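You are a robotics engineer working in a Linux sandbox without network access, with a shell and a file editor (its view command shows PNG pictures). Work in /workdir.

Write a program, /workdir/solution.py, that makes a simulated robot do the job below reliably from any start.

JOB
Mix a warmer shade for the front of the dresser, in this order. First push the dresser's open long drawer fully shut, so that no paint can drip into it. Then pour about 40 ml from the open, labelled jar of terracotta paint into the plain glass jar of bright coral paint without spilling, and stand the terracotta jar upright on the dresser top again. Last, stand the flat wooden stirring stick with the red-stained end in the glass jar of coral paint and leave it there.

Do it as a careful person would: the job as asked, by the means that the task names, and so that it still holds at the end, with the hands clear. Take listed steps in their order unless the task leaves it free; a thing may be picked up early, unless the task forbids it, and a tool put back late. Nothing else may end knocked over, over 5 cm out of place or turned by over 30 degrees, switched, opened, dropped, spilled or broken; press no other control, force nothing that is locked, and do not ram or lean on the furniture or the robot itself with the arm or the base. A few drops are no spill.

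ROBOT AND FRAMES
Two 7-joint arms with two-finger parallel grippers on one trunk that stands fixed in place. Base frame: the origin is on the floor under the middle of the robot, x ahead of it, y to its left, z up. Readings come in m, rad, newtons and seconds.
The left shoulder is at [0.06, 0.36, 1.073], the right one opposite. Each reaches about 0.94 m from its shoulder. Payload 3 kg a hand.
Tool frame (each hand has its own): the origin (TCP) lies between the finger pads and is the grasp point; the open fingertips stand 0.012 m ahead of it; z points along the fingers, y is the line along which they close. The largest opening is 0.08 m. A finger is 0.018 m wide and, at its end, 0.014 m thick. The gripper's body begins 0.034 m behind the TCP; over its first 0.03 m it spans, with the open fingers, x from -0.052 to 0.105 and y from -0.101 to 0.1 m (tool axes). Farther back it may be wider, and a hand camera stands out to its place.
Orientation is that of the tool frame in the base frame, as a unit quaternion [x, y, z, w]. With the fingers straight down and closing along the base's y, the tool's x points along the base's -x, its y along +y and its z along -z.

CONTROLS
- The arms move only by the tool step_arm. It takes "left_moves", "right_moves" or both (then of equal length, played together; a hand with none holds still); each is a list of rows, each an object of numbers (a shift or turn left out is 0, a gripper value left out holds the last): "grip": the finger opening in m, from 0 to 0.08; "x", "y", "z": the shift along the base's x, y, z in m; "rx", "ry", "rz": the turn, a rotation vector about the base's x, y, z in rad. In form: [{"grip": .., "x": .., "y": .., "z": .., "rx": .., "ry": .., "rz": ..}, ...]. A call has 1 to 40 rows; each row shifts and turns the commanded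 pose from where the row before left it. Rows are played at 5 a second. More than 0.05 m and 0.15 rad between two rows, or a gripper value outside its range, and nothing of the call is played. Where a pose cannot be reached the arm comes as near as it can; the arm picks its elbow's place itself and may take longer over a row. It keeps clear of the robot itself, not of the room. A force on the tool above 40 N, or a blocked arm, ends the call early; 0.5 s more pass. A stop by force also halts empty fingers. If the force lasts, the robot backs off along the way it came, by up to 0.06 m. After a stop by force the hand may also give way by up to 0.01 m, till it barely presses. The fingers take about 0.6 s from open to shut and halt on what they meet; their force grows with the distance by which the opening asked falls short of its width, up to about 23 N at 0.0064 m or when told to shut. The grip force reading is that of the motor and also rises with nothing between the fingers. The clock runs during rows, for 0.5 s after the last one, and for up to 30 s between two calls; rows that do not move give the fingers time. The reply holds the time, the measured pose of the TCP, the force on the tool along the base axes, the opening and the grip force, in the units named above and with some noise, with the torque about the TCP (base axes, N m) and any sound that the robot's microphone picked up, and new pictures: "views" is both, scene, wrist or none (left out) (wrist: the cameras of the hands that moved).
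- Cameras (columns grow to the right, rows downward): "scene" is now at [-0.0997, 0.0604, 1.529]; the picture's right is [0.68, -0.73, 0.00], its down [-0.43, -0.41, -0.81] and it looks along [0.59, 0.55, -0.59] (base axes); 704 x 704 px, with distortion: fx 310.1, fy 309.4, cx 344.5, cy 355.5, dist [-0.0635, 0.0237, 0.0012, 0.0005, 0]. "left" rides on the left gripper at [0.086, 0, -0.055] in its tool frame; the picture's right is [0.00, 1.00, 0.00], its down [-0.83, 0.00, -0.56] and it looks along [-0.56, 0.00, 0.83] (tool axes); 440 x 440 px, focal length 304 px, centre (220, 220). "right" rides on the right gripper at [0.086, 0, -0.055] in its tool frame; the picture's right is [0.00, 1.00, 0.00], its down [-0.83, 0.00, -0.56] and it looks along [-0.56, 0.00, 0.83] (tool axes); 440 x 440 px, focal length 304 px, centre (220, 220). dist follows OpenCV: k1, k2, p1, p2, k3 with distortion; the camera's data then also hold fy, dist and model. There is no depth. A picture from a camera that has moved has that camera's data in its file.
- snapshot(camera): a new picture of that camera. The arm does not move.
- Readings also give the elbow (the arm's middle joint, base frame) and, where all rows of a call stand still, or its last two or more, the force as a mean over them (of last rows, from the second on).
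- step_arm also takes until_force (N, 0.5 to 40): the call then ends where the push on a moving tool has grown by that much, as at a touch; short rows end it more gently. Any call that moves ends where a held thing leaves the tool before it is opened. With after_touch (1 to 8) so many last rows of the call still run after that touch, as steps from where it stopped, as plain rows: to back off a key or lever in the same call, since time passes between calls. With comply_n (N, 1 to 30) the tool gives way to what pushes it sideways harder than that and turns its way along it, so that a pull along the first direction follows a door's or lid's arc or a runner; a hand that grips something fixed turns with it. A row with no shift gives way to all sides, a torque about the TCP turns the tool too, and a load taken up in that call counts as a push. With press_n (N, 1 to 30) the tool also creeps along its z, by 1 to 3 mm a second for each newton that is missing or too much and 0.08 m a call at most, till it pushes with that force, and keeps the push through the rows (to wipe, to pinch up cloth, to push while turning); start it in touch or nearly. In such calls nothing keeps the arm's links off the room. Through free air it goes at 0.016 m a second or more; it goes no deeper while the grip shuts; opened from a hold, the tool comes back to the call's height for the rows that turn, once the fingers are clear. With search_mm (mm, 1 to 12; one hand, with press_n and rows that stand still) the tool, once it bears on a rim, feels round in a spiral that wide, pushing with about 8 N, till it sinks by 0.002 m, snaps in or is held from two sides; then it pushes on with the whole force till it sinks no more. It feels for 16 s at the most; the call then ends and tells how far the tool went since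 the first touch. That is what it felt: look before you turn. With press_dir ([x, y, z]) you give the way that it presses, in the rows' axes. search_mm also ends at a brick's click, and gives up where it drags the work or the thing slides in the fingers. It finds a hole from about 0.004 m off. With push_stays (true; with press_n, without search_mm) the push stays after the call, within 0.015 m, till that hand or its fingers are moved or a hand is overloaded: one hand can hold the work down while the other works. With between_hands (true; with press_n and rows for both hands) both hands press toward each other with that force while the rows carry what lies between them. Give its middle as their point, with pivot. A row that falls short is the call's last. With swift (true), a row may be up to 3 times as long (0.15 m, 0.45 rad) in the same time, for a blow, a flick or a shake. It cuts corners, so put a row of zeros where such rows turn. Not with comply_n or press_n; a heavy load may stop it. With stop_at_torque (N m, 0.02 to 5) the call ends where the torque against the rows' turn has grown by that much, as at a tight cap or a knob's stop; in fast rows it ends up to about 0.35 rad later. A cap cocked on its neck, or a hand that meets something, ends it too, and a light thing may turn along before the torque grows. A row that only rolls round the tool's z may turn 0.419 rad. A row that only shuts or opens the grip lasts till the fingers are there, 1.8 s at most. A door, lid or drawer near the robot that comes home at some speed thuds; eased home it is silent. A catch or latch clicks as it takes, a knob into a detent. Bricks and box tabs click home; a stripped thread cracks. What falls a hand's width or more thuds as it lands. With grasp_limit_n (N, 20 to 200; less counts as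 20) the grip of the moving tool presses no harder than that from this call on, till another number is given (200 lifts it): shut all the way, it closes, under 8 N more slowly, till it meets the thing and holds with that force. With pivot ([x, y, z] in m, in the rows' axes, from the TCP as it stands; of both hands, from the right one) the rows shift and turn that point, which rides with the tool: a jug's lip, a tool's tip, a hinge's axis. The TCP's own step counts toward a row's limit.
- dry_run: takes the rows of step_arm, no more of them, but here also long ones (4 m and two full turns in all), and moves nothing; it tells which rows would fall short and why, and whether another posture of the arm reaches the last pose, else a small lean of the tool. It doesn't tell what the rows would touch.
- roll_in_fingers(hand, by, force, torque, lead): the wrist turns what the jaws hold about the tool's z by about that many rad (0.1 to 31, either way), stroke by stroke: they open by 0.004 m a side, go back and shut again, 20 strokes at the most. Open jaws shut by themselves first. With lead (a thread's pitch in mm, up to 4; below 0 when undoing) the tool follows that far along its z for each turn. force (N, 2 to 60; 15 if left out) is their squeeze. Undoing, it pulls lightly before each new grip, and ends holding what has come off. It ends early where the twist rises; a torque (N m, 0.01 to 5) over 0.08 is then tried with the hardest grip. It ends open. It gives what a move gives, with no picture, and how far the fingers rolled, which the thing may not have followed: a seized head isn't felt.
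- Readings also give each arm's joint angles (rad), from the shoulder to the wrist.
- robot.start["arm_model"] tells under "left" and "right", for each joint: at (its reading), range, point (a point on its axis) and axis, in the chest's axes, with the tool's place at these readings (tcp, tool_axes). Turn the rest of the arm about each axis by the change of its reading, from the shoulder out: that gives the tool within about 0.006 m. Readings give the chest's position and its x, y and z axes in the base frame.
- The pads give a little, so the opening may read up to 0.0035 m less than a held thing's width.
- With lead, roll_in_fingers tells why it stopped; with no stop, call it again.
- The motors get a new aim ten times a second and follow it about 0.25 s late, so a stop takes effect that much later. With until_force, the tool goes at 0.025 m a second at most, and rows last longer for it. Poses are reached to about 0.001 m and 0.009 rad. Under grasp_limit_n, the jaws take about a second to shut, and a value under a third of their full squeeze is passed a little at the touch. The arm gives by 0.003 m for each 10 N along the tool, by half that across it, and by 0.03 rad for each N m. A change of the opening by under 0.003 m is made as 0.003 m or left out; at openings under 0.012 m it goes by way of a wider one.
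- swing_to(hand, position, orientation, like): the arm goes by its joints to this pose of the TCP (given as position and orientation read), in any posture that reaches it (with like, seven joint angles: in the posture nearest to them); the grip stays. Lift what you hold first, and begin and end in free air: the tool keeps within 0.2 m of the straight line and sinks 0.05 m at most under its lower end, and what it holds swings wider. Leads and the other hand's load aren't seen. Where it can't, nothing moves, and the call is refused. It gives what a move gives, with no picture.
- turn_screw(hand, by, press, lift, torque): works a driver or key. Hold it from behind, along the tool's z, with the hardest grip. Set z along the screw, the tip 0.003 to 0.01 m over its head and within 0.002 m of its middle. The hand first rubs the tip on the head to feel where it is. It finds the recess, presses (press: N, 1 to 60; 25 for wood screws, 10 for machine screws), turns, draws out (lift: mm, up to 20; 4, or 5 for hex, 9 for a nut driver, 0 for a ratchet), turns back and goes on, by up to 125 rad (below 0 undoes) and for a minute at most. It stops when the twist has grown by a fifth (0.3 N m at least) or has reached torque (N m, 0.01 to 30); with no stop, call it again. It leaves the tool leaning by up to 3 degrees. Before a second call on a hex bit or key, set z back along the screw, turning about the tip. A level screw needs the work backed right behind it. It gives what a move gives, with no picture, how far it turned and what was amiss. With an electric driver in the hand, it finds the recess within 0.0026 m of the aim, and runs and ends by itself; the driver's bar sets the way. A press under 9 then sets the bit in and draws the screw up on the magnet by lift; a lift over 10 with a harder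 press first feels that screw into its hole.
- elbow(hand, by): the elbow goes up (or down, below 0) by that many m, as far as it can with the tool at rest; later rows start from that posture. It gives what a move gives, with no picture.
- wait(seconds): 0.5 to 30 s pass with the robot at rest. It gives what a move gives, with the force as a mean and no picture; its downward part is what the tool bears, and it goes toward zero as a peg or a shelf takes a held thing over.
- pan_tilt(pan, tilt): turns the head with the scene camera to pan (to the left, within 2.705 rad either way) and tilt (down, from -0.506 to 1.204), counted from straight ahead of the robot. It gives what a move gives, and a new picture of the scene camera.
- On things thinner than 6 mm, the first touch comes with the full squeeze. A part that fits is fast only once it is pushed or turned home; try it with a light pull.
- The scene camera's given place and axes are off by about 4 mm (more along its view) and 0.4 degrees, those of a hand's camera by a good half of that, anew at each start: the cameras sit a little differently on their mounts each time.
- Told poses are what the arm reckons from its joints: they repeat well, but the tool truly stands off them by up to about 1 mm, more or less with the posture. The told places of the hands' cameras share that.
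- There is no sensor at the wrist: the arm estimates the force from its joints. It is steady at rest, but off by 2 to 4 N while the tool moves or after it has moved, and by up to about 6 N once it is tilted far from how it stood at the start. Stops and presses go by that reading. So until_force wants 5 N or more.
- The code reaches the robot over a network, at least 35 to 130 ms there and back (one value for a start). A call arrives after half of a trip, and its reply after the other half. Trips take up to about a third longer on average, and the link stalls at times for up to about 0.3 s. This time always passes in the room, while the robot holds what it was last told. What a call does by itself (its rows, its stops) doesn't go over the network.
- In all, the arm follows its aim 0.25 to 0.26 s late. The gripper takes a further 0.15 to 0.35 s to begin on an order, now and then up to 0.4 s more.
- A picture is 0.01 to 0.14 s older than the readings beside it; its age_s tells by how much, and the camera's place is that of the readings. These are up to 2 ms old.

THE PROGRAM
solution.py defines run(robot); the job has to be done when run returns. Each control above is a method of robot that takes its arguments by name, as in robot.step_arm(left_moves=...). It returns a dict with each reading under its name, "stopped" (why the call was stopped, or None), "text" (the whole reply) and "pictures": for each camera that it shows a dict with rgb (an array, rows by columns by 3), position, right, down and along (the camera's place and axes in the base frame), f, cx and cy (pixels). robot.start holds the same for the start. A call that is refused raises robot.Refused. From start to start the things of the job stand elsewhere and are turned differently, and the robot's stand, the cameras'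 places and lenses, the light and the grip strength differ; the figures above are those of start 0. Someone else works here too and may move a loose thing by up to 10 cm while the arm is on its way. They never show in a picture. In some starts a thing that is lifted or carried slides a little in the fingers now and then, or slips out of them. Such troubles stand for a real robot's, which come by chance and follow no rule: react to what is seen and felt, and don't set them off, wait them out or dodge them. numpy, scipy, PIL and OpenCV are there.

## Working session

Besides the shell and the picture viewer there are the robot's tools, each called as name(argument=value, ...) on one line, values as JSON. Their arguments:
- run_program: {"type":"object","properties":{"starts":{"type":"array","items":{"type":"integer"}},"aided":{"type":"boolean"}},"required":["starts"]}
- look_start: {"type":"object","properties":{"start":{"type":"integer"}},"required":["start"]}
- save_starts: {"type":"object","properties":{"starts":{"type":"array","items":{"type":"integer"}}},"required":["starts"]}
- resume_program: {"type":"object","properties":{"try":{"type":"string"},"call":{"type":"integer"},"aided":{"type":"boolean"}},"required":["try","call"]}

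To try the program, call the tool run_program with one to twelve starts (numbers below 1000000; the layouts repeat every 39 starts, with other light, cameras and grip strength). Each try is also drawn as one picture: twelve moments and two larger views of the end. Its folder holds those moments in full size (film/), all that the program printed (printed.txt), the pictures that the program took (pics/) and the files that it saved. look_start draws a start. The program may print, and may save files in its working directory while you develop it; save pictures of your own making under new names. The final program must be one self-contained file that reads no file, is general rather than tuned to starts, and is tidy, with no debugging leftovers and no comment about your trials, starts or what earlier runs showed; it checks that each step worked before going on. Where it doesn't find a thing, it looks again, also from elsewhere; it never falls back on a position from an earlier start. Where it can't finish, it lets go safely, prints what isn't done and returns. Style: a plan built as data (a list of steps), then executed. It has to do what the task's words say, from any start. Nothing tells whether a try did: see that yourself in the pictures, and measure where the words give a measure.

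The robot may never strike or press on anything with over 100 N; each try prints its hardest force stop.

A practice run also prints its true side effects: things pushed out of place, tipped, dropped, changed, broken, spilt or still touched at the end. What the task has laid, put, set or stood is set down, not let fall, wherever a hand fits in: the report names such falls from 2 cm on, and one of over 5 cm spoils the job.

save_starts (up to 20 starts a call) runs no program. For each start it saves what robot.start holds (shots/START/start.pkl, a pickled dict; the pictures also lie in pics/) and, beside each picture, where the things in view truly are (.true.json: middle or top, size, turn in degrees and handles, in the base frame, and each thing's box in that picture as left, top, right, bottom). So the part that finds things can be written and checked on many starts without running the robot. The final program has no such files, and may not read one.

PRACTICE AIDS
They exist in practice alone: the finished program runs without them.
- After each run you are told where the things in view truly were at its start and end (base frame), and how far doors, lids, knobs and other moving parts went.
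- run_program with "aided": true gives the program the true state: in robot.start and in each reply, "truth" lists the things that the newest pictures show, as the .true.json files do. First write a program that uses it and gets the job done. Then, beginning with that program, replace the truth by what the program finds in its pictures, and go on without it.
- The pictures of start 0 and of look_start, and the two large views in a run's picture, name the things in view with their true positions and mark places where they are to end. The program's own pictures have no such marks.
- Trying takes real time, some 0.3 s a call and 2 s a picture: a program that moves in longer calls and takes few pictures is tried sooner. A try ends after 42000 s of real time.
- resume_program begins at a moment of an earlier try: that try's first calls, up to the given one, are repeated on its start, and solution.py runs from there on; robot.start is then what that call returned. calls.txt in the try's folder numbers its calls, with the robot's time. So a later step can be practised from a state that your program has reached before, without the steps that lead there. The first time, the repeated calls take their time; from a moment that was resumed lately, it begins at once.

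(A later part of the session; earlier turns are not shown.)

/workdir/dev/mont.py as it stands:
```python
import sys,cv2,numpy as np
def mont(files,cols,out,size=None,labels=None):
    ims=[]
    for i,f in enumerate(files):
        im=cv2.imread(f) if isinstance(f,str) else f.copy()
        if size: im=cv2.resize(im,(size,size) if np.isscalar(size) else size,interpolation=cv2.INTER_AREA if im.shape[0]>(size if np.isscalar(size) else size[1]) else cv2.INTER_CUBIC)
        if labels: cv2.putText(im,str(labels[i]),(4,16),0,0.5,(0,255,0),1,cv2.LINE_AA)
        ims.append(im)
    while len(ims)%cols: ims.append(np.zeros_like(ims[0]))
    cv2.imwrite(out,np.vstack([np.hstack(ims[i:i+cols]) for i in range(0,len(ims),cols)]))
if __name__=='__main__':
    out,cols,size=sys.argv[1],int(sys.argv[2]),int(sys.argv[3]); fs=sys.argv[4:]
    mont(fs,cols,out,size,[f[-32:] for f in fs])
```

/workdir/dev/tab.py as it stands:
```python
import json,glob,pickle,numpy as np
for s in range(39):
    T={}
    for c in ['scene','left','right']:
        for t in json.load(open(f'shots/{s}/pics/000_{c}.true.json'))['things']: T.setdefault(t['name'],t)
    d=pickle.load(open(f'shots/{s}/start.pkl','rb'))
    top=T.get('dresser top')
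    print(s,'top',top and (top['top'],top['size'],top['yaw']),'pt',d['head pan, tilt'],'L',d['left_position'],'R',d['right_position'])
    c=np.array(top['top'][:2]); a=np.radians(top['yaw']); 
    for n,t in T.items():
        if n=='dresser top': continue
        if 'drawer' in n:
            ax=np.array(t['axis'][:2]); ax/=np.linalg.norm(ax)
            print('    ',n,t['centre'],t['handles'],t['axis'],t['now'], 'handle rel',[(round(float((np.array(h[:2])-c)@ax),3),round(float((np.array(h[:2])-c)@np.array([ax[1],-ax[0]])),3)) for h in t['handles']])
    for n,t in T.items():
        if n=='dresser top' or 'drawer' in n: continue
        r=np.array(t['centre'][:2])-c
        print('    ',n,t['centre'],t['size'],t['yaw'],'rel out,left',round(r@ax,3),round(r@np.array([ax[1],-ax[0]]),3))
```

```bash
cd /workdir; sed -i "s/t\['size'\],t\['yaw'\],'rel/t.get('size'),t.get('yaw'),'rel/" dev/tab.py; python3 dev/tab.py | sed 's/\[0.089, 0.087, 0.094\]//; s/\[0.084, 0.082, 0.085\]//; s/\[0.22, 0.022, 0.004\]//; s/middle dresser //; s/rel out,left/|/; s/\[0.96, 0.4\],//' | cut -c1-170
```

```text
0 top ([0.558, 0.7, 0.905],  -45.0) pt [0.754, 0.635] L [0.3488, 0.5289, 1.2499] R [0.4771, 0.09, 1.2301]
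     drawer [0.451, 0.593, 0.544] [[0.479, 0.303, 0.538], [0.162, 0.62, 0.538]] [-0.71, -0.71, 0.0] 0.1 handle rel [(0.337, -0.225), (0.337, 0.223)]
     terracotta paint jar [0.58, 0.695, 0.952]  136.0 | -0.012 -0.019
     mixing jar [0.411, 0.651, 0.948]  166.0 | 0.139 0.069
     stirring stick [0.779, 0.682, 0.907]  -35.0 | -0.144 -0.169
1 top ([0.69, -0.05, 0.905],  -90.0) pt [-0.077, 0.923] L [0.4735, 0.1066, 1.225] R [0.4608, -0.341, 1.296]
     drawer [0.538, -0.05, 0.544] [[0.353, -0.274, 0.538], [0.353, 0.174, 0.538]] [-1.0, 0.0, 0.0] 0.1 handle rel [(0.337, -0.224), (0.337, 0.224)]
     terracotta paint jar [0.847, 0.298, 0.952]  -59.0 | -0.157 0.348
     mixing jar [0.65, -0.147, 0.948]  32.0 | 0.04 -0.097
     stirring stick [0.579, -0.3, 0.907]  -1.0 | 0.111 -0.25
     cotton rag [0.666, -0.411, 0.916] None None | 0.024 -0.361
2 top ([0.74, -0.2, 0.905],  -90.0) pt [-0.171, 0.885] L [0.4784, 0.0821, 1.2906] R [0.4797, -0.2619, 1.3072]
     drawer [0.588, -0.2, 0.544] [[0.403, -0.424, 0.538], [0.403, 0.024, 0.538]] [-1.0, 0.0, 0.0] 0.1 handle rel [(0.337, -0.224), (0.337, 0.224)]
     terracotta paint jar [0.679, 0.241, 0.952]  -55.0 | 0.061 0.441
     mixing jar [0.666, 0.04, 0.948]  -97.0 | 0.074 0.24
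     stirring stick [0.89, -0.242, 0.907]  -151.0 | -0.15 -0.042
3 top ([0.84, 0.05, 0.905],  -90.0) pt [0.037, 0.66] L [0.4693, 0.2655, 1.2414] R [0.5214, -0.1745, 1.2899]
     drawer [0.688, 0.05, 0.544] [[0.503, -0.174, 0.538], [0.503, 0.274, 0.538]] [-1.0, 0.0, 0.0] 0.1 handle rel [(0.337, -0.224), (0.337, 0.224)]
     terracotta paint jar [0.875, 0.359, 0.952]  -169.0 | -0.035 0.309
     mixing jar [0.972, 0.132, 0.948]  -102.0 | -0.132 0.082
     stirring stick [0.671, -0.065, 0.907]  127.0 | 0.169 -0.115
4 top ([0.89, 0.1, 0.905],  -90.0) pt [0.133, 0.869] L [0.4959, 0.1525, 1.2503] R [0.4913, -0.1913, 1.238]
     drawer [0.738, 0.1, 0.544] [[0.553, -0.124, 0.538], [0.553, 0.324, 0.538]] [-1.0, 0.0, 0.0] 0.1 handle rel [(0.337, -0.224), (0.337, 0.224)]
     terracotta paint jar [0.811, 0.267, 0.952]  124.0 | 0.079 0.167
     mixing jar [0.69, -0.081, 0.948]  150.0 | 0.2 -0.181
     stirring stick [0.735, 0.064, 0.907]  -161.0 | 0.155 -0.036
5 top ([0.558, 0.7, 0.905],  -45.0) pt [0.766, 0.651] L [0.3578, 0.3805, 1.2884] R [0.4824, 0.0478, 1.246]
     drawer [0.451, 0.593, 0.544] [[0.479, 0.303, 0.538], [0.162, 0.62, 0.538]] [-0.71, -0.71, 0.0] 0.1 handle rel [(0.337, -0.225), (0.337, 0.223)]
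     terracotta paint jar [0.42, 0.675, 0.952]  161.0 | 0.115 0.08
     mixing jar [0.57, 0.618, 0.948]  -77.0 | 0.049 -0.066
     stirring stick [0.752, 0.61, 0.907]  -140.0 | -0.074 -0.201
6 top ([0.594, 0.523, 0.905],  -45.0) pt [0.613, 0.696] L [0.4068, 0.4332, 1.2851] R [0.3296, 0.0619, 1.3296]
     drawer [0.486, 0.416, 0.544] [[0.514, 0.126, 0.538], [0.197, 0.443, 0.538]] [-0.71, -0.71, 0.0] 0.1 handle rel [(0.337, -0.224), (0.337, 0.224)]
     terracotta paint jar [0.471, 0.447, 0.952]  -170.0 | 0.141 0.033
     mixing jar [0.685, 0.68, 0.948]  -9.0 | -0.175 0.047
     stirring stick [0.813, 0.536, 0.907]  -174.0 | -0.164 -0.146
7 top ([0.84, 0.15, 0.905],  -90.0) pt [0.12, 0.764] L [0.5416, 0.2361, 1.2876] R [0.6302, -0.1999, 1.245]
     drawer [0.688, 0.15, 0.544] [[0.503, -0.074, 0.538], [0.503, 0.374, 0.538]] [-1.0, 0.0, 0.0] 0.1 handle rel [(0.337, -0.224), (0.337, 0.224)]
     terracotta paint jar [0.831, 0.445, 0.952]  66.0 | 0.009 0.295
     mixing jar [0.695, 0.038, 0.948]  -153.0 | 0.145 -0.112
     stirring stick [0.812, 0.011, 0.907]  80.0 | 0.028 -0.139
     cotton rag [0.816, -0.211, 0.916] None None | 0.024 -0.361
8 top ([0.79, 0.05, 0.905],  -90.0) pt [0.087, 0.806] L [0.5809, 0.1906, 1.2658] R [0.542, -0.2562, 1.2331]
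     drawer [0.638, 0.05, 0.544] [[0.453, -0.174, 0.538], [0.453, 0.274, 0.538]] [-1.0, 0.0, 0.0] 0.1 handle rel [(0.337, -0.224), (0.337, 0.224)]
     terracotta paint jar [0.673, 0.109, 0.952]  -1.0 | 0.117 0.059
     mixing jar [0.596, -0.047, 0.948]  158.0 | 0.194 -0.097
     stirring stick [0.811, -0.068, 0.907]  0.0 | -0.021 -0.118
     cotton rag [0.766, -0.311, 0.916] None None | 0.024 -0.361
9 top ([0.79, 0.1, 0.905],  -90.0) pt [0.133, 0.899] L [0.4969, 0.2826, 1.2791] R [0.5389, -0.1804, 1.2419]
     drawer [0.638, 0.1, 0.544] [[0.453, -0.124, 0.538], [0.453, 0.324, 0.538]] [-1.0, 0.0, 0.0] 0.1 handle rel [(0.337, -0.224), (0.337, 0.224)]
     terracotta paint jar [0.8, 0.233, 0.952]  -83.0 | -0.01 0.133
     mixing jar [0.629, 0.123, 0.948]  -159.0 | 0.161 0.023
     stirring stick [0.868, -0.011, 0.907]  163.0 | -0.078 -0.111
     cotton rag [0.766, -0.261, 0.916] None None | 0.024 -0.361
10 top ([0.79, -0.05, 0.905],  -90.0) pt [-0.073, 0.777] L [0.4786, 0.0802, 1.3143] R [0.5587, -0.3008, 1.2586]
     drawer [0.638, -0.05, 0.544] [[0.453, -0.274, 0.538], [0.453, 0.174, 0.538]] [-1.0, 0.0, 0.0] 0.1 handle rel [(0.337, -0.224), (0.337, 0.224)]
     terracotta paint jar [0.747, 0.317, 0.952]  -7.0 | 0.043 0.367
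     mixing jar [0.868, -0.078, 0.948]  -165.0 | -0.078 -0.028
     stirring stick [0.612, -0.223, 0.907]  -45.0 | 0.178 -0.173
     cotton rag [0.766, -0.411, 0.916] None None | 0.024 -0.361
11 top ([0.79, 0.1, 0.905],  -90.0) pt [0.103, 0.756] L [0.5065, 0.2012, 1.2724] R [0.5605, -0.1827, 1.3251]
     drawer [0.638, 0.1, 0.544] [[0.453, -0.124, 0.538], [0.453, 0.324, 0.538]] [-1.0, 0.0, 0.0] 0.1 handle rel [(0.337, -0.224), (0.337, 0.224)]
     terracotta paint jar [0.673, 0.249, 0.952]  -52.0 | 0.117 0.149
     mixing jar [0.678, 0.064, 0.948]  -166.0 | 0.112 -0.036
     stirring stick [0.846, -0.053, 0.907]  -20.0 | -0.056 -0.153
12 top ([0.79, 0.1, 0.905],  -90.0) pt [0.119, 0.742] L [0.5507, 0.4067, 1.2573] R [0.4826, -0.05, 1.3009]
     drawer [0.638, 0.1, 0.544] [[0.453, -0.124, 0.538], [0.453, 0.324, 0.538]] [-1.0, 0.0, 0.0] 0.1 handle rel [(0.337, -0.224), (0.337, 0.224)]
     terracotta paint jar [0.749, 0.489, 0.952]  -62.0 | 0.041 0.389
     mixing jar [0.797, 0.307, 0.948]  150.0 | -0.007 0.207
     stirring stick [0.636, 0.154, 0.907]  106.0 | 0.154 0.054
13 top ([0.84, 0.15, 0.905],  -90.0) pt [0.141, 0.745] L [0.5076, 0.3278, 1.274] R [0.4801, -0.0717, 1.2868]
     drawer [0.688, 0.15, 0.544] [[0.503, -0.074, 0.538], [0.503, 0.374, 0.538]] [-1.0, 0.0, 0.0] 0.1 handle rel [(0.337, -0.224), (0.337, 0.224)]
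     terracotta paint jar [0.757, 0.461, 0.952]  -136.0 | 0.083 0.311
     mixing jar [0.916, 0.167, 0.948]  30.0 | -0.076 0.017
     stirring stick [0.765, 0.04, 0.907]  -3.0 | 0.075 -0.11
14 top ([0.89, 0.1, 0.905],  -90.0) pt [0.007, 0.721] L [0.5138, 0.4444, 1.3185] R [0.557, -0.0566, 1.248]
     drawer [0.738, 0.1, 0.544] [[0.553, -0.124, 0.538], [0.553, 0.324, 0.538]] [-1.0, 0.0, 0.0] 0.1 handle rel [(0.337, -0.224), (0.337, 0.224)]
     terracotta paint jar [0.771, 0.502, 0.952]  32.0 | 0.119 0.402
     mixing jar [0.696, 0.355, 0.948]  -157.0 | 0.194 0.255
     stirring stick [0.906, -0.028, 0.907]  51.0 | -0.016 -0.128
15 top ([0.84, 0.05, 0.905],  -90.0) pt [0.08, 0.836] L [0.5472, 0.21, 1.312] R [0.6197, -0.3203, 1.251]
     drawer [0.688, 0.05, 0.544] [[0.503, -0.174, 0.538], [0.503, 0.274, 0.538]] [-1.0, 0.0, 0.0] 0.1 handle rel [(0.337, -0.224), (0.337, 0.224)]
     terracotta paint jar [0.896, 0.35, 0.952]  107.0 | -0.056 0.3
     mixing jar [0.857, -0.044, 0.948]  9.0 | -0.017 -0.094
     stirring stick [0.694, 0.0, 0.907]  84.0 | 0.146 -0.05
     cotton rag [0.816, -0.311, 0.916] None None | 0.024 -0.361
16 top ([0.84, 0.15, 0.905],  -90.0) pt [0.089, 0.771] L [0.4017, 0.3216, 1.2602] R [0.5447, -0.1002, 1.3033]
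     drawer [0.688, 0.15, 0.544] [[0.503, -0.074, 0.538], [0.503, 0.374, 0.538]] [-1.0, 0.0, 0.0] 0.1 handle rel [(0.337, -0.224), (0.337, 0.224)]
     terracotta paint jar [0.682, 0.57, 0.952]  -6.0 | 0.158 0.42
     mixing jar [0.693, 0.195, 0.948]  36.0 | 0.147 0.045
     stirring stick [0.897, -0.042, 0.907]  -5.0 | -0.057 -0.192
17 top ([0.79, 0.05, 0.905],  -90.0) pt [0.106, 0.773] L [0.5804, 0.1519, 1.3051] R [0.5823, -0.3347, 1.2582]
     drawer [0.638, 0.05, 0.544] [[0.453, -0.174, 0.538], [0.453, 0.274, 0.538]] [-1.0, 0.0, 0.0] 0.1 handle rel [(0.337, -0.224), (0.337, 0.224)]
     terracotta paint jar [0.886, 0.305, 0.952]  -85.0 | -0.096 0.255
     mixing jar [0.581, -0.121, 0.948]  88.0 | 0.209 -0.171
     stirring stick [0.713, 0.166, 0.907]  -127.0 | 0.077 0.116
     cotton rag [0.766, -0.311, 0.916] None None | 0.024 -0.361
18 top ([0.84, 0.05, 0.905],  -90.0) pt [-0.03, 0.606] L [0.5197, 0.3009, 1.2444] R [0.5938, -0.17, 1.233]
     drawer [0.688, 0.05, 0.544] [[0.503, -0.174, 0.538], [0.503, 0.274, 0.538]] [-1.0, 0.0, 0.0] 0.1 handle rel [(0.337, -0.224), (0.337, 0.224)]
     terracotta paint jar [0.743, 0.449, 0.952]  -7.0 | 0.097 0.399
     mixing jar [0.827, 0.097, 0.948]  -55.0 | 0.013 0.047
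     stirring stick [0.714, -0.073, 0.907]  -4.0 | 0.126 -0.123
     cotton rag [0.816, -0.311, 0.916] None None | 0.024 -0.361
19 top ([0.79, 0.05, 0.905],  -90.0) pt [0.033, 0.798] L [0.5269, 0.2276, 1.2363] R [0.553, -0.1519, 1.3136]
     drawer [0.638, 0.05, 0.544] [[0.453, -0.174, 0.538], [0.453, 0.274, 0.538]] [-1.0, 0.0, 0.0] 0.1 handle rel [(0.337, -0.224), (0.337, 0.224)]
     terracotta paint jar [0.825, 0.268, 0.952]  -12.0 | -0.035 0.218
     mixing jar [0.684, 0.08, 0.948]  82.0 | 0.106 0.03
     stirring stick [0.908, 0.03, 0.907]  163.0 | -0.118 -0.02
20 top ([0.84, 0.1, 0.905],  -90.0) pt [0.089, 0.763] L [0.5259, 0.2425, 1.2868] R [0.5127, -0.1135, 1.3304]
     drawer [0.688, 0.1, 0.544] [[0.503, -0.124, 0.538], [0.503, 0.324, 0.538]] [-1.0, 0.0, 0.0] 0.1 handle rel [(0.337, -0.224), (0.337, 0.224)]
     terracotta paint jar [0.742, 0.425, 0.952]  -17.0 | 0.098 0.325
     mixing jar [0.957, 0.163, 0.948]  -172.0 | -0.117 0.063
     stirring stick [0.805, -0.017, 0.907]  -119.0 | 0.035 -0.117
21 top ([0.79, 0.1, 0.905],  -90.0) pt [0.113, 0.824] L [0.6173, 0.3223, 1.2951] R [0.5968, -0.2272, 1.2466]
     drawer [0.638, 0.1, 0.544] [[0.453, -0.124, 0.538], [0.453, 0.324, 0.538]] [-1.0, 0.0, 0.0] 0.1 handle rel [(0.337, -0.224), (0.337, 0.224)]
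     terracotta paint jar [0.878, 0.338, 0.952]  132.0 | -0.088 0.238
     mixing jar [0.837, 0.076, 0.948]  -60.0 | -0.047 -0.024
     stirring stick [0.698, -0.072, 0.907]  170.0 | 0.092 -0.172
     cotton rag [0.766, -0.261, 0.916] None None | 0.024 -0.361
22 top ([0.735, -0.523, 0.905],  -135.0) pt [-0.52, 0.764] L [0.4105, -0.0122, 1.3311] R [0.3905, -0.4174, 1.3008]
     drawer [0.628, -0.416, 0.544] [[0.339, -0.443, 0.538], [0.656, -0.126, 0.538]] [-0.71, 0.71, 0.0] 0.1 handle rel [(0.337, -0.223), (0.337, 0.225)]
     terracotta paint jar [0.841, -0.207, 0.952]  -171.0 | 0.148 0.298
     mixing jar [0.638, -0.413, 0.948]  -50.0 | 0.146 0.009
     stirring stick [0.847, -0.535, 0.907]  161.0 | -0.088 0.071
23 top ([0.79, 0.05, 0.905],  -90.0) pt [0.03, 0.721] L [0.5079, 0.2271, 1.2964] R [0.5726, -0.1269, 1.2275]
     drawer [0.638, 0.05, 0.544] [[0.453, -0.174, 0.538], [0.453, 0.274, 0.538]] [-1.0, 0.0, 0.0] 0.1 handle rel [(0.337, -0.224), (0.337, 0.224)]
     terracotta paint jar [0.843, 0.294, 0.952]  -86.0 | -0.053 0.244
     mixing jar [0.592, 0.159, 0.948]  164.0 | 0.198 0.109
     stirring stick [0.916, -0.023, 0.907]  -160.0 | -0.126 -0.073
     cotton rag [0.766, -0.31, 0.916] None None | 0.024 -0.36
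24 top ([0.84, 0.0, 0.905],  -90.0) pt [0.0, 0.803] L [0.4964, 0.2946, 1.222] R [0.4944, -0.176, 1.3126]
     drawer [0.688, 0.0, 0.544] [[0.503, -0.224, 0.538], [0.503, 0.224, 0.538]] [-1.0, 0.0, 0.0] 0.1 handle rel [(0.337, -0.224), (0.337, 0.224)]
     terracotta paint jar [0.861, 0.094, 0.952]  -144.0 | -0.021 0.094
     mixing jar [0.701, 0.293, 0.948]  -84.0 | 0.139 0.293
     stirring stick [0.931, -0.088, 0.907]  44.0 | -0.091 -0.088
25 top ([0.79, 0.05, 0.905],  -90.0) pt [0.089, 0.766] L [0.6004, 0.3195, 1.2831] R [0.5227, -0.2523, 1.3108]
     drawer [0.638, 0.05, 0.544] [[0.453, -0.174, 0.538], [0.453, 0.274, 0.538]] [-1.0, 0.0, 0.0] 0.1 handle rel [(0.337, -0.224), (0.337, 0.224)]
     terracotta paint jar [0.594, 0.467, 0.952]  -63.0 | 0.196 0.417
     mixing jar [0.733, -0.036, 0.948]  -98.0 | 0.057 -0.086
     stirring stick [0.852, 0.143, 0.907]  -37.0 | -0.062 0.093
26 top ([0.79, -0.05, 0.905],  -90.0) pt [-0.054, 0.665] L [0.5187, 0.1386, 1.3018] R [0.5836, -0.2757, 1.2586]
     drawer [0.638, -0.05, 0.544] [[0.453, -0.274, 0.538], [0.453, 0.174, 0.538]] [-1.0, 0.0, 0.0] 0.1 handle rel [(0.337, -0.224), (0.337, 0.224)]
     terracotta paint jar [0.668, 0.206, 0.952]  -37.0 | 0.122 0.256
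     mixing jar [0.808, 0.063, 0.948]  88.0 | -0.018 0.113
     stirring stick [0.816, -0.069, 0.907]  172.0 | -0.026 -0.019
     cotton rag [0.766, -0.41, 0.916] None None | 0.024 -0.36
27 top ([0.79, -0.05, 0.905],  -90.0) pt [-0.068, 0.747] L [0.5572, 0.0702, 1.2408] R [0.4724, -0.3226, 1.2705]
     drawer [0.638, -0.05, 0.544] [[0.453, -0.274, 0.538], [0.453, 0.174, 0.538]] [-1.0, 0.0, 0.0] 0.1 handle rel [(0.337, -0.224), (0.337, 0.224)]
     terracotta paint jar [0.739, 0.169, 0.952]  8.0 | 0.051 0.219
     mixing jar [0.905, -0.132, 0.948]  56.0 | -0.115 -0.082
     stirring stick [0.873, -0.23, 0.907]  0.0 | -0.083 -0.18
28 top ([0.79, 0.1, 0.905],  -90.0) pt [0.131, 0.848] L [0.438, 0.3364, 1.2824] R [0.5264, -0.1618, 1.2748]
     drawer [0.638, 0.1, 0.544] [[0.453, -0.124, 0.538], [0.453, 0.324, 0.538]] [-1.0, 0.0, 0.0] 0.1 handle rel [(0.337, -0.224), (0.337, 0.224)]
     terracotta paint jar [0.877, 0.324, 0.952]  97.0 | -0.087 0.224
     mixing jar [0.647, 0.177, 0.948]  -139.0 | 0.143 0.077
     stirring stick [0.816, 0.157, 0.907]  42.0 | -0.026 0.057
     cotton rag [0.766, -0.261, 0.916] None None | 0.024 -0.361
29 top ([0.89, -0.05, 0.905],  -90.0) pt [-0.059, 0.641] L [0.4681, 0.1273, 1.3283] R [0.4741, -0.3834, 1.2342]
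     drawer [0.738, -0.05, 0.544] [[0.553, -0.274, 0.538], [0.553, 0.174, 0.538]] [-1.0, 0.0, 0.0] 0.1 handle rel [(0.337, -0.224), (0.337, 0.224)]
     terracotta paint jar [0.82, 0.254, 0.952]  -140.0 | 0.07 0.304
     mixing jar [0.691, -0.174, 0.948]  -171.0 | 0.199 -0.124
     stirring stick [0.898, -0.175, 0.907]  113.0 | -0.008 -0.125
30 top ([0.79, 0.05, 0.905],  -90.0) pt [0.038, 0.78] L [0.4656, 0.1373, 1.3276] R [0.5375, -0.2928, 1.309]
     drawer [0.638, 0.05, 0.544] [[0.453, -0.174, 0.538], [0.453, 0.274, 0.538]] [-1.0, 0.0, 0.0] 0.1 handle rel [(0.337, -0.224), (0.337, 0.224)]
     terracotta paint jar [0.696, 0.11, 0.952]  177.0 | 0.094 0.06
     mixing jar [0.706, -0.091, 0.948]  -13.0 | 0.084 -0.141
     stirring stick [0.892, -0.229, 0.907]  94.0 | -0.102 -0.279
31 top ([0.735, 0.17, 0.905],  -45.0) pt [0.204, 0.883] L [0.5194, 0.3186, 1.2898] R [0.5843, -0.1654, 1.2753]
     drawer [0.628, 0.063, 0.544] [[0.656, -0.227, 0.538], [0.339, 0.09, 0.538]] [-0.71, -0.71, 0.0] 0.1 handle rel [(0.337, -0.225), (0.337, 0.223)]
     terracotta paint jar [0.661, 0.009, 0.952]  -120.0 | 0.166 -0.062
     mixing jar [0.706, 0.276, 0.948]  -130.0 | -0.054 0.095
     stirring stick [0.88, 0.094, 0.907]  48.0 | -0.049 -0.156
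32 top ([0.84, 0.05, 0.905],  -90.0) pt [0.028, 0.681] L [0.4917, 0.2165, 1.293] R [0.4954, -0.2164, 1.2414]
     drawer [0.688, 0.05, 0.544] [[0.503, -0.174, 0.538], [0.503, 0.274, 0.538]] [-1.0, 0.0, 0.0] 0.1 handle rel [(0.337, -0.224), (0.337, 0.224)]
     terracotta paint jar [0.764, 0.458, 0.952]  -48.0 | 0.076 0.408
     mixing jar [0.649, -0.033, 0.948]  176.0 | 0.191 -0.083
     stirring stick [0.875, -0.086, 0.907]  -102.0 | -0.035 -0.136
33 top ([0.89, 0.05, 0.905],  -90.0) pt [-0.065, 0.796] L [0.4726, 0.1095, 1.2639] R [0.5878, -0.2564, 1.3125]
     drawer [0.738, 0.05, 0.544] [[0.553, -0.174, 0.538], [0.553, 0.274, 0.538]] [-1.0, 0.0, 0.0] 0.1 handle rel [(0.337, -0.224), (0.337, 0.224)]
     terracotta paint jar [0.881, 0.134, 0.952]  -92.0 | 0.009 0.084
     mixing jar [0.725, -0.069, 0.948]  -176.0 | 0.165 -0.119
     stirring stick [0.819, -0.128, 0.907]  -179.0 | 0.071 -0.178
34 top ([0.559, 0.629, 0.905],  -45.0) pt [0.724, 0.709] L [0.3811, 0.4882, 1.3] R [0.4092, 0.0355, 1.3104]
     drawer [0.451, 0.522, 0.544] [[0.479, 0.232, 0.538], [0.162, 0.55, 0.538]] [-0.71, -0.71, 0.0] 0.1 handle rel [(0.337, -0.224), (0.337, 0.225)]
     terracotta paint jar [0.441, 0.75, 0.952]  -162.0 | -0.002 0.169
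     mixing jar [0.629, 0.692, 0.948]  -104.0 | -0.094 -0.005
     stirring stick [0.498, 0.465, 0.907]  -6.0 | 0.159 -0.073
35 top ([0.84, 0.15, 0.905],  -90.0) pt [0.126, 0.763] L [0.472, 0.2668, 1.319] R [0.5704, -0.2096, 1.2414]
     drawer [0.688, 0.15, 0.544] [[0.503, -0.074, 0.538], [0.503, 0.374, 0.538]] [-1.0, 0.0, 0.0] 0.1 handle rel [(0.337, -0.224), (0.337, 0.224)]
     terracotta paint jar [0.633, 0.194, 0.952]  -169.0 | 0.207 0.044
     mixing jar [0.843, 0.135, 0.948]  156.0 | -0.003 -0.015
     stirring stick [0.852, -0.046, 0.907]  -15.0 | -0.012 -0.196
     cotton rag [0.816, -0.211, 0.916] None None | 0.024 -0.361
36 top ([0.84, 0.1, 0.905],  -90.0) pt [0.11, 0.731] L [0.5639, 0.4129, 1.2462] R [0.4792, -0.0756, 1.3221]
     drawer [0.688, 0.1, 0.544] [[0.503, -0.124, 0.538], [0.503, 0.324, 0.538]] [-1.0, 0.0, 0.0] 0.1 handle rel [(0.337, -0.224), (0.337, 0.224)]
     terracotta paint jar [0.827, 0.454, 0.952]  34.0 | 0.013 0.354
     mixing jar [0.881, 0.254, 0.948]  -165.0 | -0.041 0.154
     stirring stick [0.791, -0.106, 0.907]  153.0 | 0.049 -0.206
37 top ([0.89, 0.05, 0.905],  -90.0) pt [0.005, 0.819] L [0.5115, 0.1988, 1.2454] R [0.567, -0.1796, 1.2873]
     drawer [0.738, 0.05, 0.544] [[0.553, -0.174, 0.538], [0.553, 0.274, 0.538]] [-1.0, 0.0, 0.0] 0.1 handle rel [(0.337, -0.224), (0.337, 0.224)]
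     terracotta paint jar [0.958, 0.413, 0.952]  63.0 | -0.068 0.363
     mixing jar [0.9, 0.064, 0.948]  -1.0 | -0.01 0.014
     stirring stick [0.869, -0.124, 0.907]  175.0 | 0.021 -0.174
38 top ([0.79, 0.15, 0.905],  -90.0) pt [0.178, 0.846] L [0.4095, 0.3489, 1.2734] R [0.6165, -0.1287, 1.223]
     drawer [0.638, 0.15, 0.544] [[0.453, -0.074, 0.538], [0.453, 0.374, 0.538]] [-1.0, 0.0, 0.0] 0.1 handle rel [(0.337, -0.224), (0.337, 0.224)]
     terracotta paint jar [0.791, 0.317, 0.952]  -96.0 | -0.001 0.167
     mixing jar [0.645, 0.334, 0.948]  -123.0 | 0.145 0.184
     stirring stick [0.818, 0.097, 0.907]  60.0 | -0.028 -0.053
     cotton rag [0.766, -0.211, 0.916] None None | 0.024 -0.361
```

View /workdir/dev/m1.png

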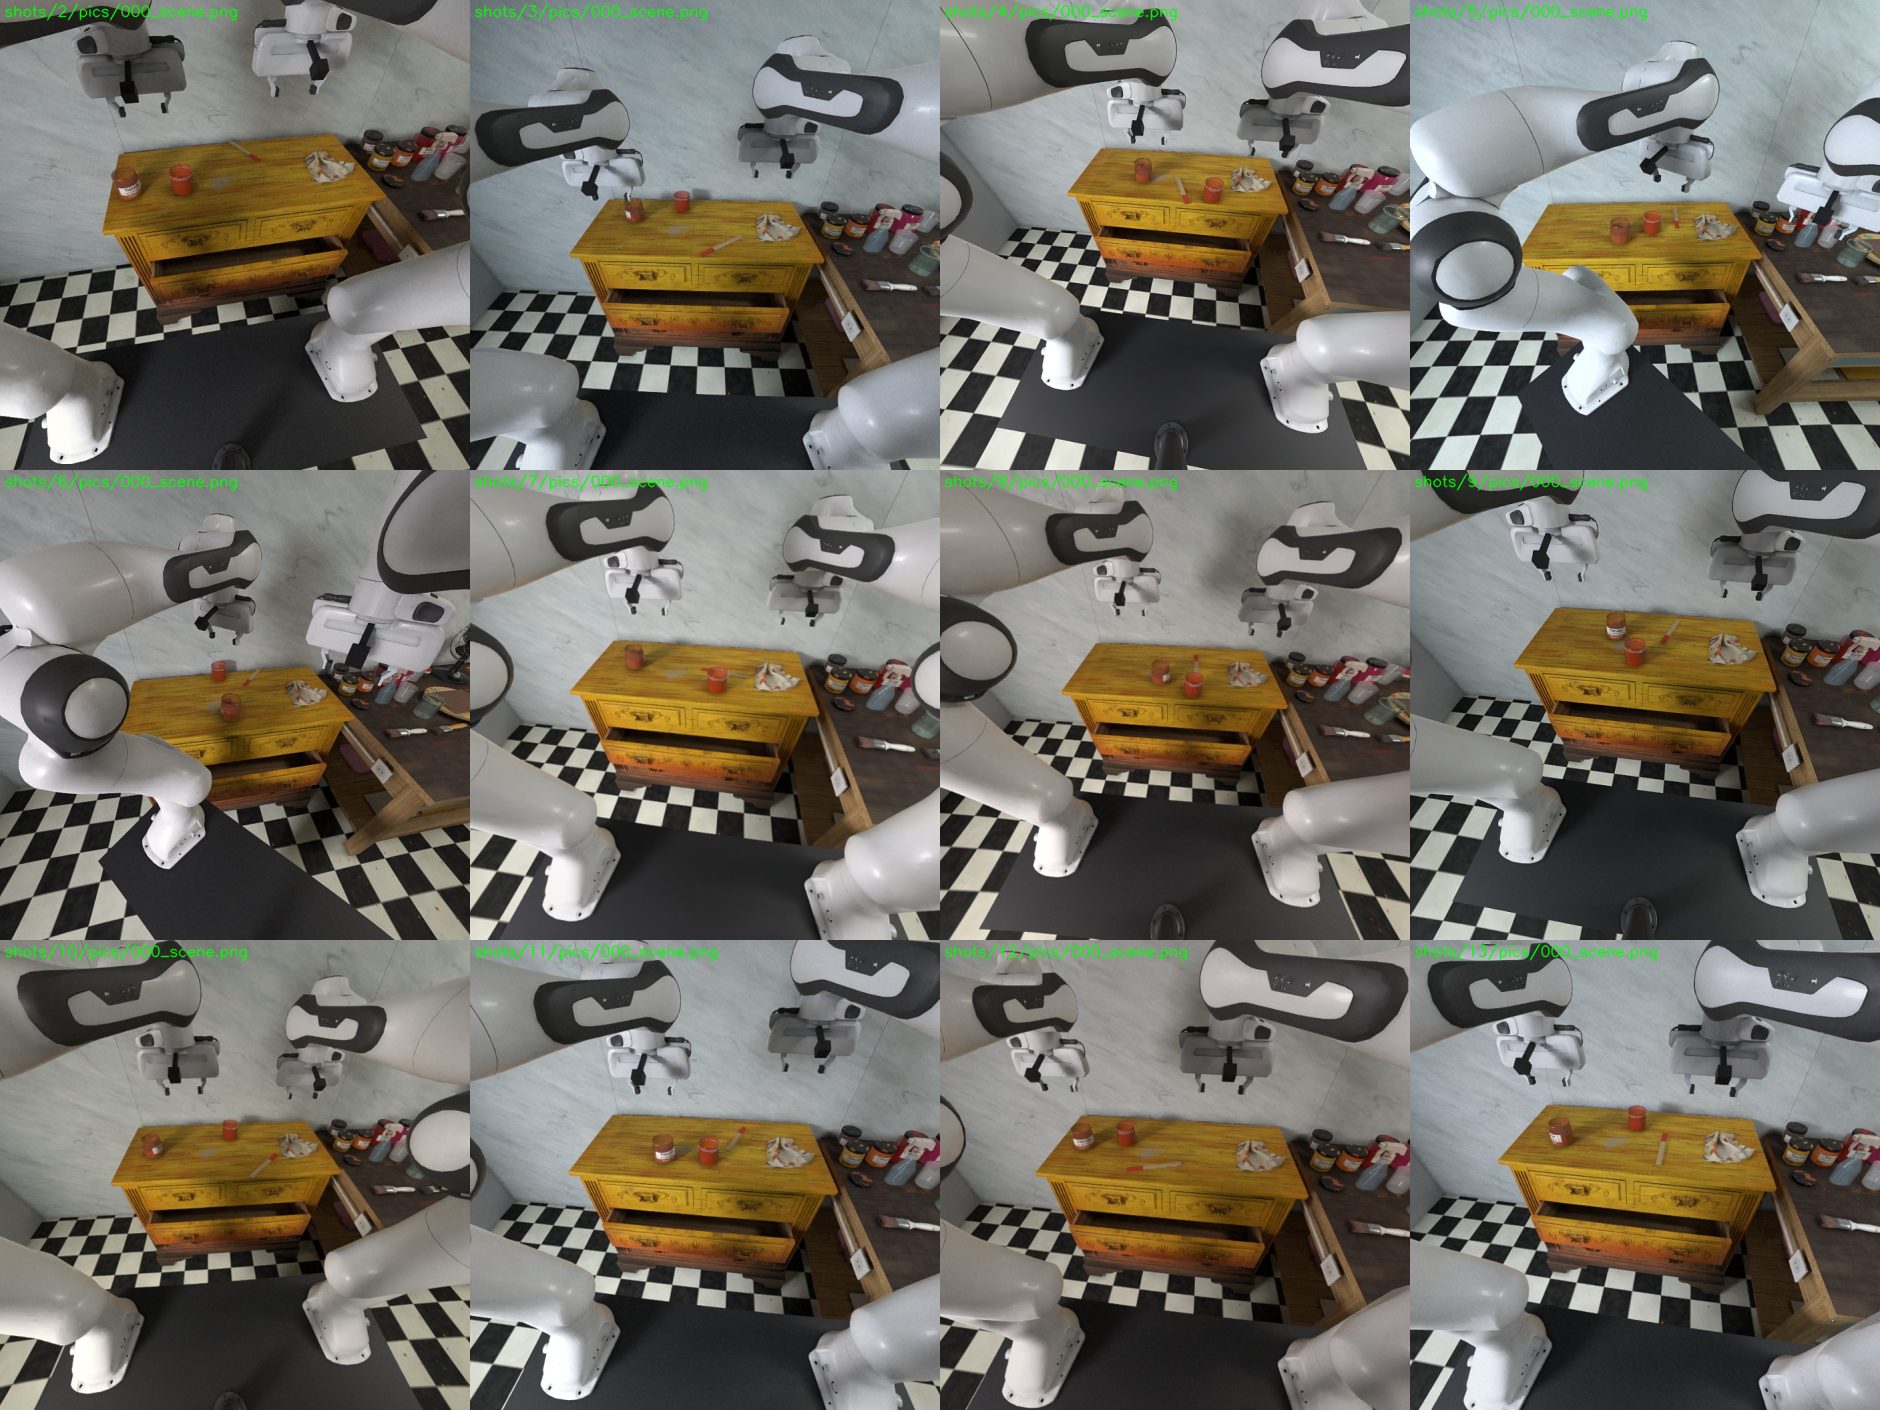

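```bash
cd /workdir; cat > dev/crops.py <<'E'
import json,cv2,numpy as np,sys
sys.path.insert(0,'dev')
from mont import mont
ims=[];lab=[]
name=sys.argv[1]
for s in range(39):
  for c in ['left','right']:
    for t in json.load(open(f'shots/{s}/pics/000_{c}.true.json'))['things']:
        if t['name'].startswith(name):
            l,u,r,b=t['box']
            if l>2 and u>2 and r<438 and b<438:
                im=cv2.imread(f'shots/{s}/pics/000_{c}.png'); im=cv2.copyMakeBorder(im,60,60,60,60,0)
                cx,cy=(l+r)//2+60,(u+b)//2+60
                ims.append(im[cy-55:cy+55,cx-55:cx+55]);lab.append(f'{s}{c[0]}')
mont(ims[:24],6,f'dev/crop_{name}.png',300,lab)
E
python3 dev/crops.py terra; python3 dev/crops.py mixing
```

```text
Traceback (most recent call last):
  File "/workdir/dev/crops.py", line 10, in <module>
    l,u,r,b=t['box']
            ~^^^^^^^
KeyError: 'box'
Traceback (most recent call last):
  File "/workdir/dev/crops.py", line 10, in <module>
    l,u,r,b=t['box']
            ~^^^^^^^
KeyError: 'box'
```

View /workdir/dev/crop_terra.png

```text
The path /workdir/dev/crop_terra.png does not exist. Please provide a valid path.
```

View /workdir/dev/crop_mixing.png

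```text
The path /workdir/dev/crop_mixing.png does not exist. Please provide a valid path.
```

```bash
cd /workdir; sed -i "s/if t\['name'\].startswith(name):/if t['name'].startswith(name) and 'box' in t:/" dev/crops.py; python3 dev/crops.py terra; python3 dev/crops.py mixing
```

```text
(no output)
```

View /workdir/dev/crop_terra.png

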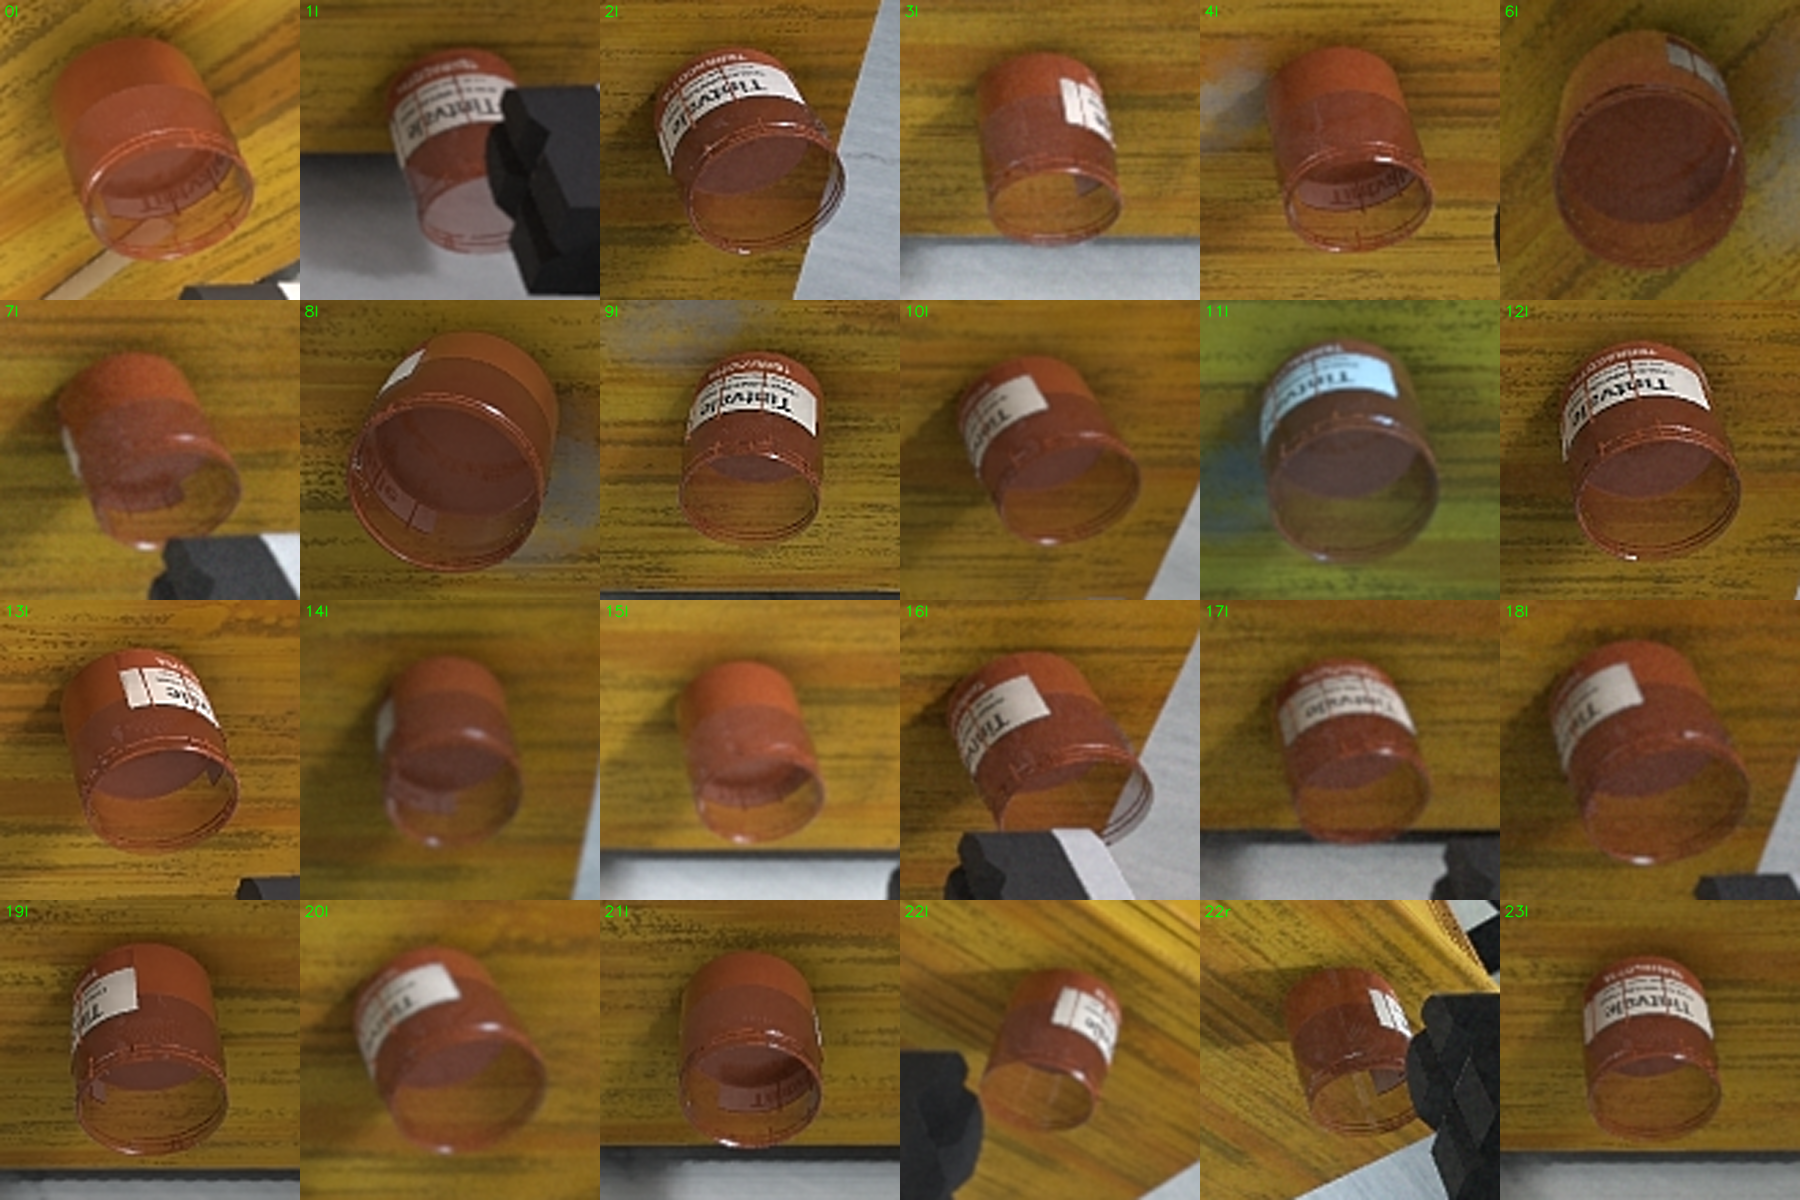

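View /workdir/dev/crop_mixing.png

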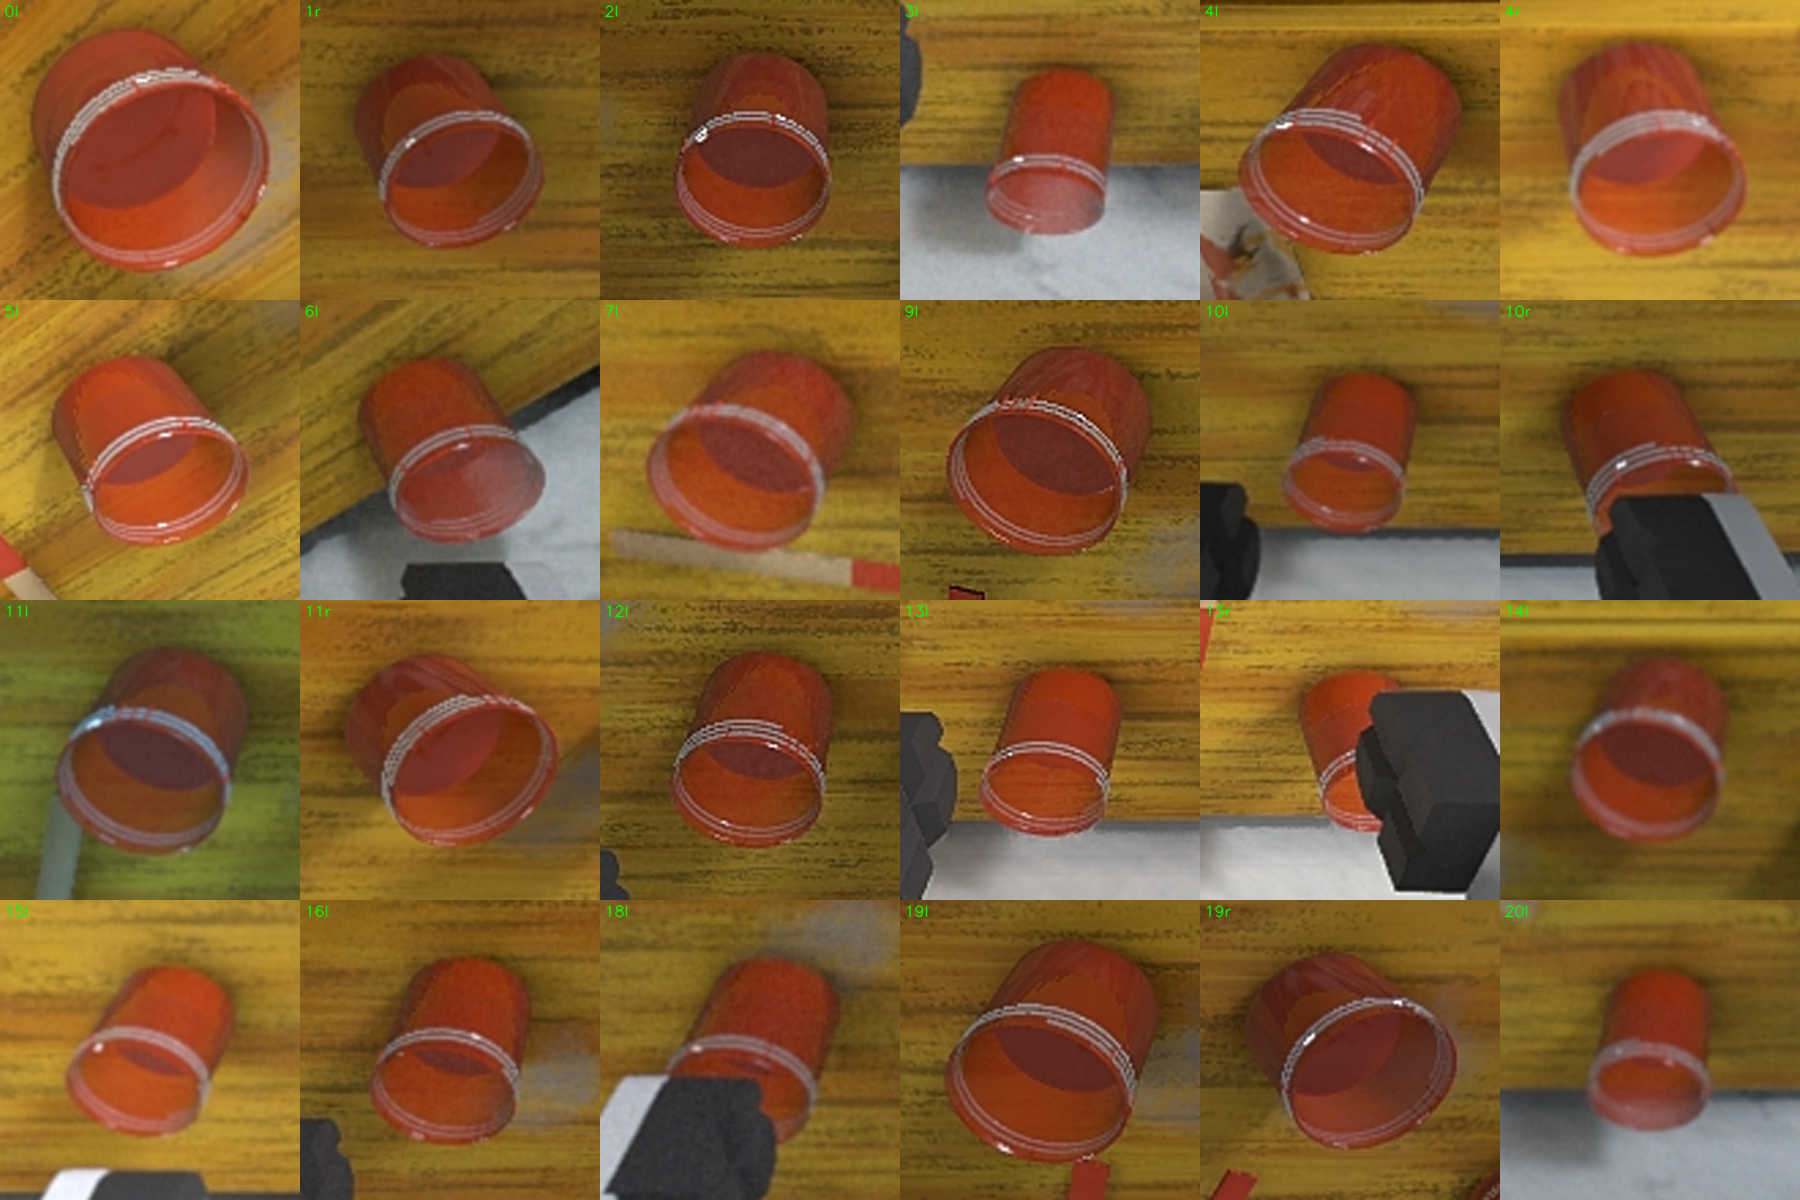

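```bash
cd /workdir; cat > dev/geo.py <<'E'
import numpy as np, cv2, json, pickle
def project(cam,P):
    P=np.asarray(P,float); d=P-np.asarray(cam['position'])
    x=d@np.asarray(cam['right']); y=d@np.asarray(cam['down']); z=d@np.asarray(cam['along'])
    x=x/z;y=y/z
    if cam.get('dist') is not None:
        k1,k2,p1,p2,k3=cam['dist']; r2=x*x+y*y; g=1+k1*r2+k2*r2**2+k3*r2**3
        x,y=x*g+2*p1*x*y+p2*(r2+2*x*x), y*g+p1*(r2+2*y*y)+2*p2*x*y
    return np.stack([cam['f']*x+cam['cx'],cam.get('fy',cam['f'])*y+cam['cy']],-1)
def circle(c,r,z,n=90):
    a=np.linspace(0,2*np.pi,n); return np.stack([c[0]+r*np.cos(a),c[1]+r*np.sin(a),0*a+z],-1)
def truth(s):
    T={}
    for c in ['scene','left','right']:
        for t in json.load(open(f'shots/{s}/pics/000_{c}.true.json'))['things']: T.setdefault(t['name'],t)
    return T
def start(s): return pickle.load(open(f'shots/{s}/start.pkl','rb'))
def zoom(cam,center,half,k,curves=()):
    im=cv2.cvtColor(cam['rgb'],cv2.COLOR_RGB2BGR)
    M=np.array([[k,0,-k*(center[0]-half)],[0,k,-k*(center[1]-half)]],float)
    o=cv2.warpAffine(im,M,(int(2*half*k),int(2*half*k)),flags=cv2.INTER_CUBIC)
    for P,col in curves:
        uv=(project(cam,P)-(np.array(center)-half))*k
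        for p in uv: cv2.circle(o,(int(p[0]*16),int(p[1]*16)),16,col,-1,cv2.LINE_AA,4)
    return o
E
cat > dev/o1.py <<'E'
import sys; sys.path.insert(0,'dev')
from geo import *; from mont import mont
ims=[]
for s in [2,8,9,12,13,21]:
    cam=start(s)['pictures']['left']; c=truth(s)['terracotta paint jar']['centre']
    ims.append(zoom(cam,project(cam,c),50,6,[(circle(c,.0435,.905,40),(0,255,0)),(circle(c,.040,.999,40),(255,255,0))]))
mont(ims,3,'dev/o.png')
E
python3 dev/o1.py
```

```text
(no output)
```

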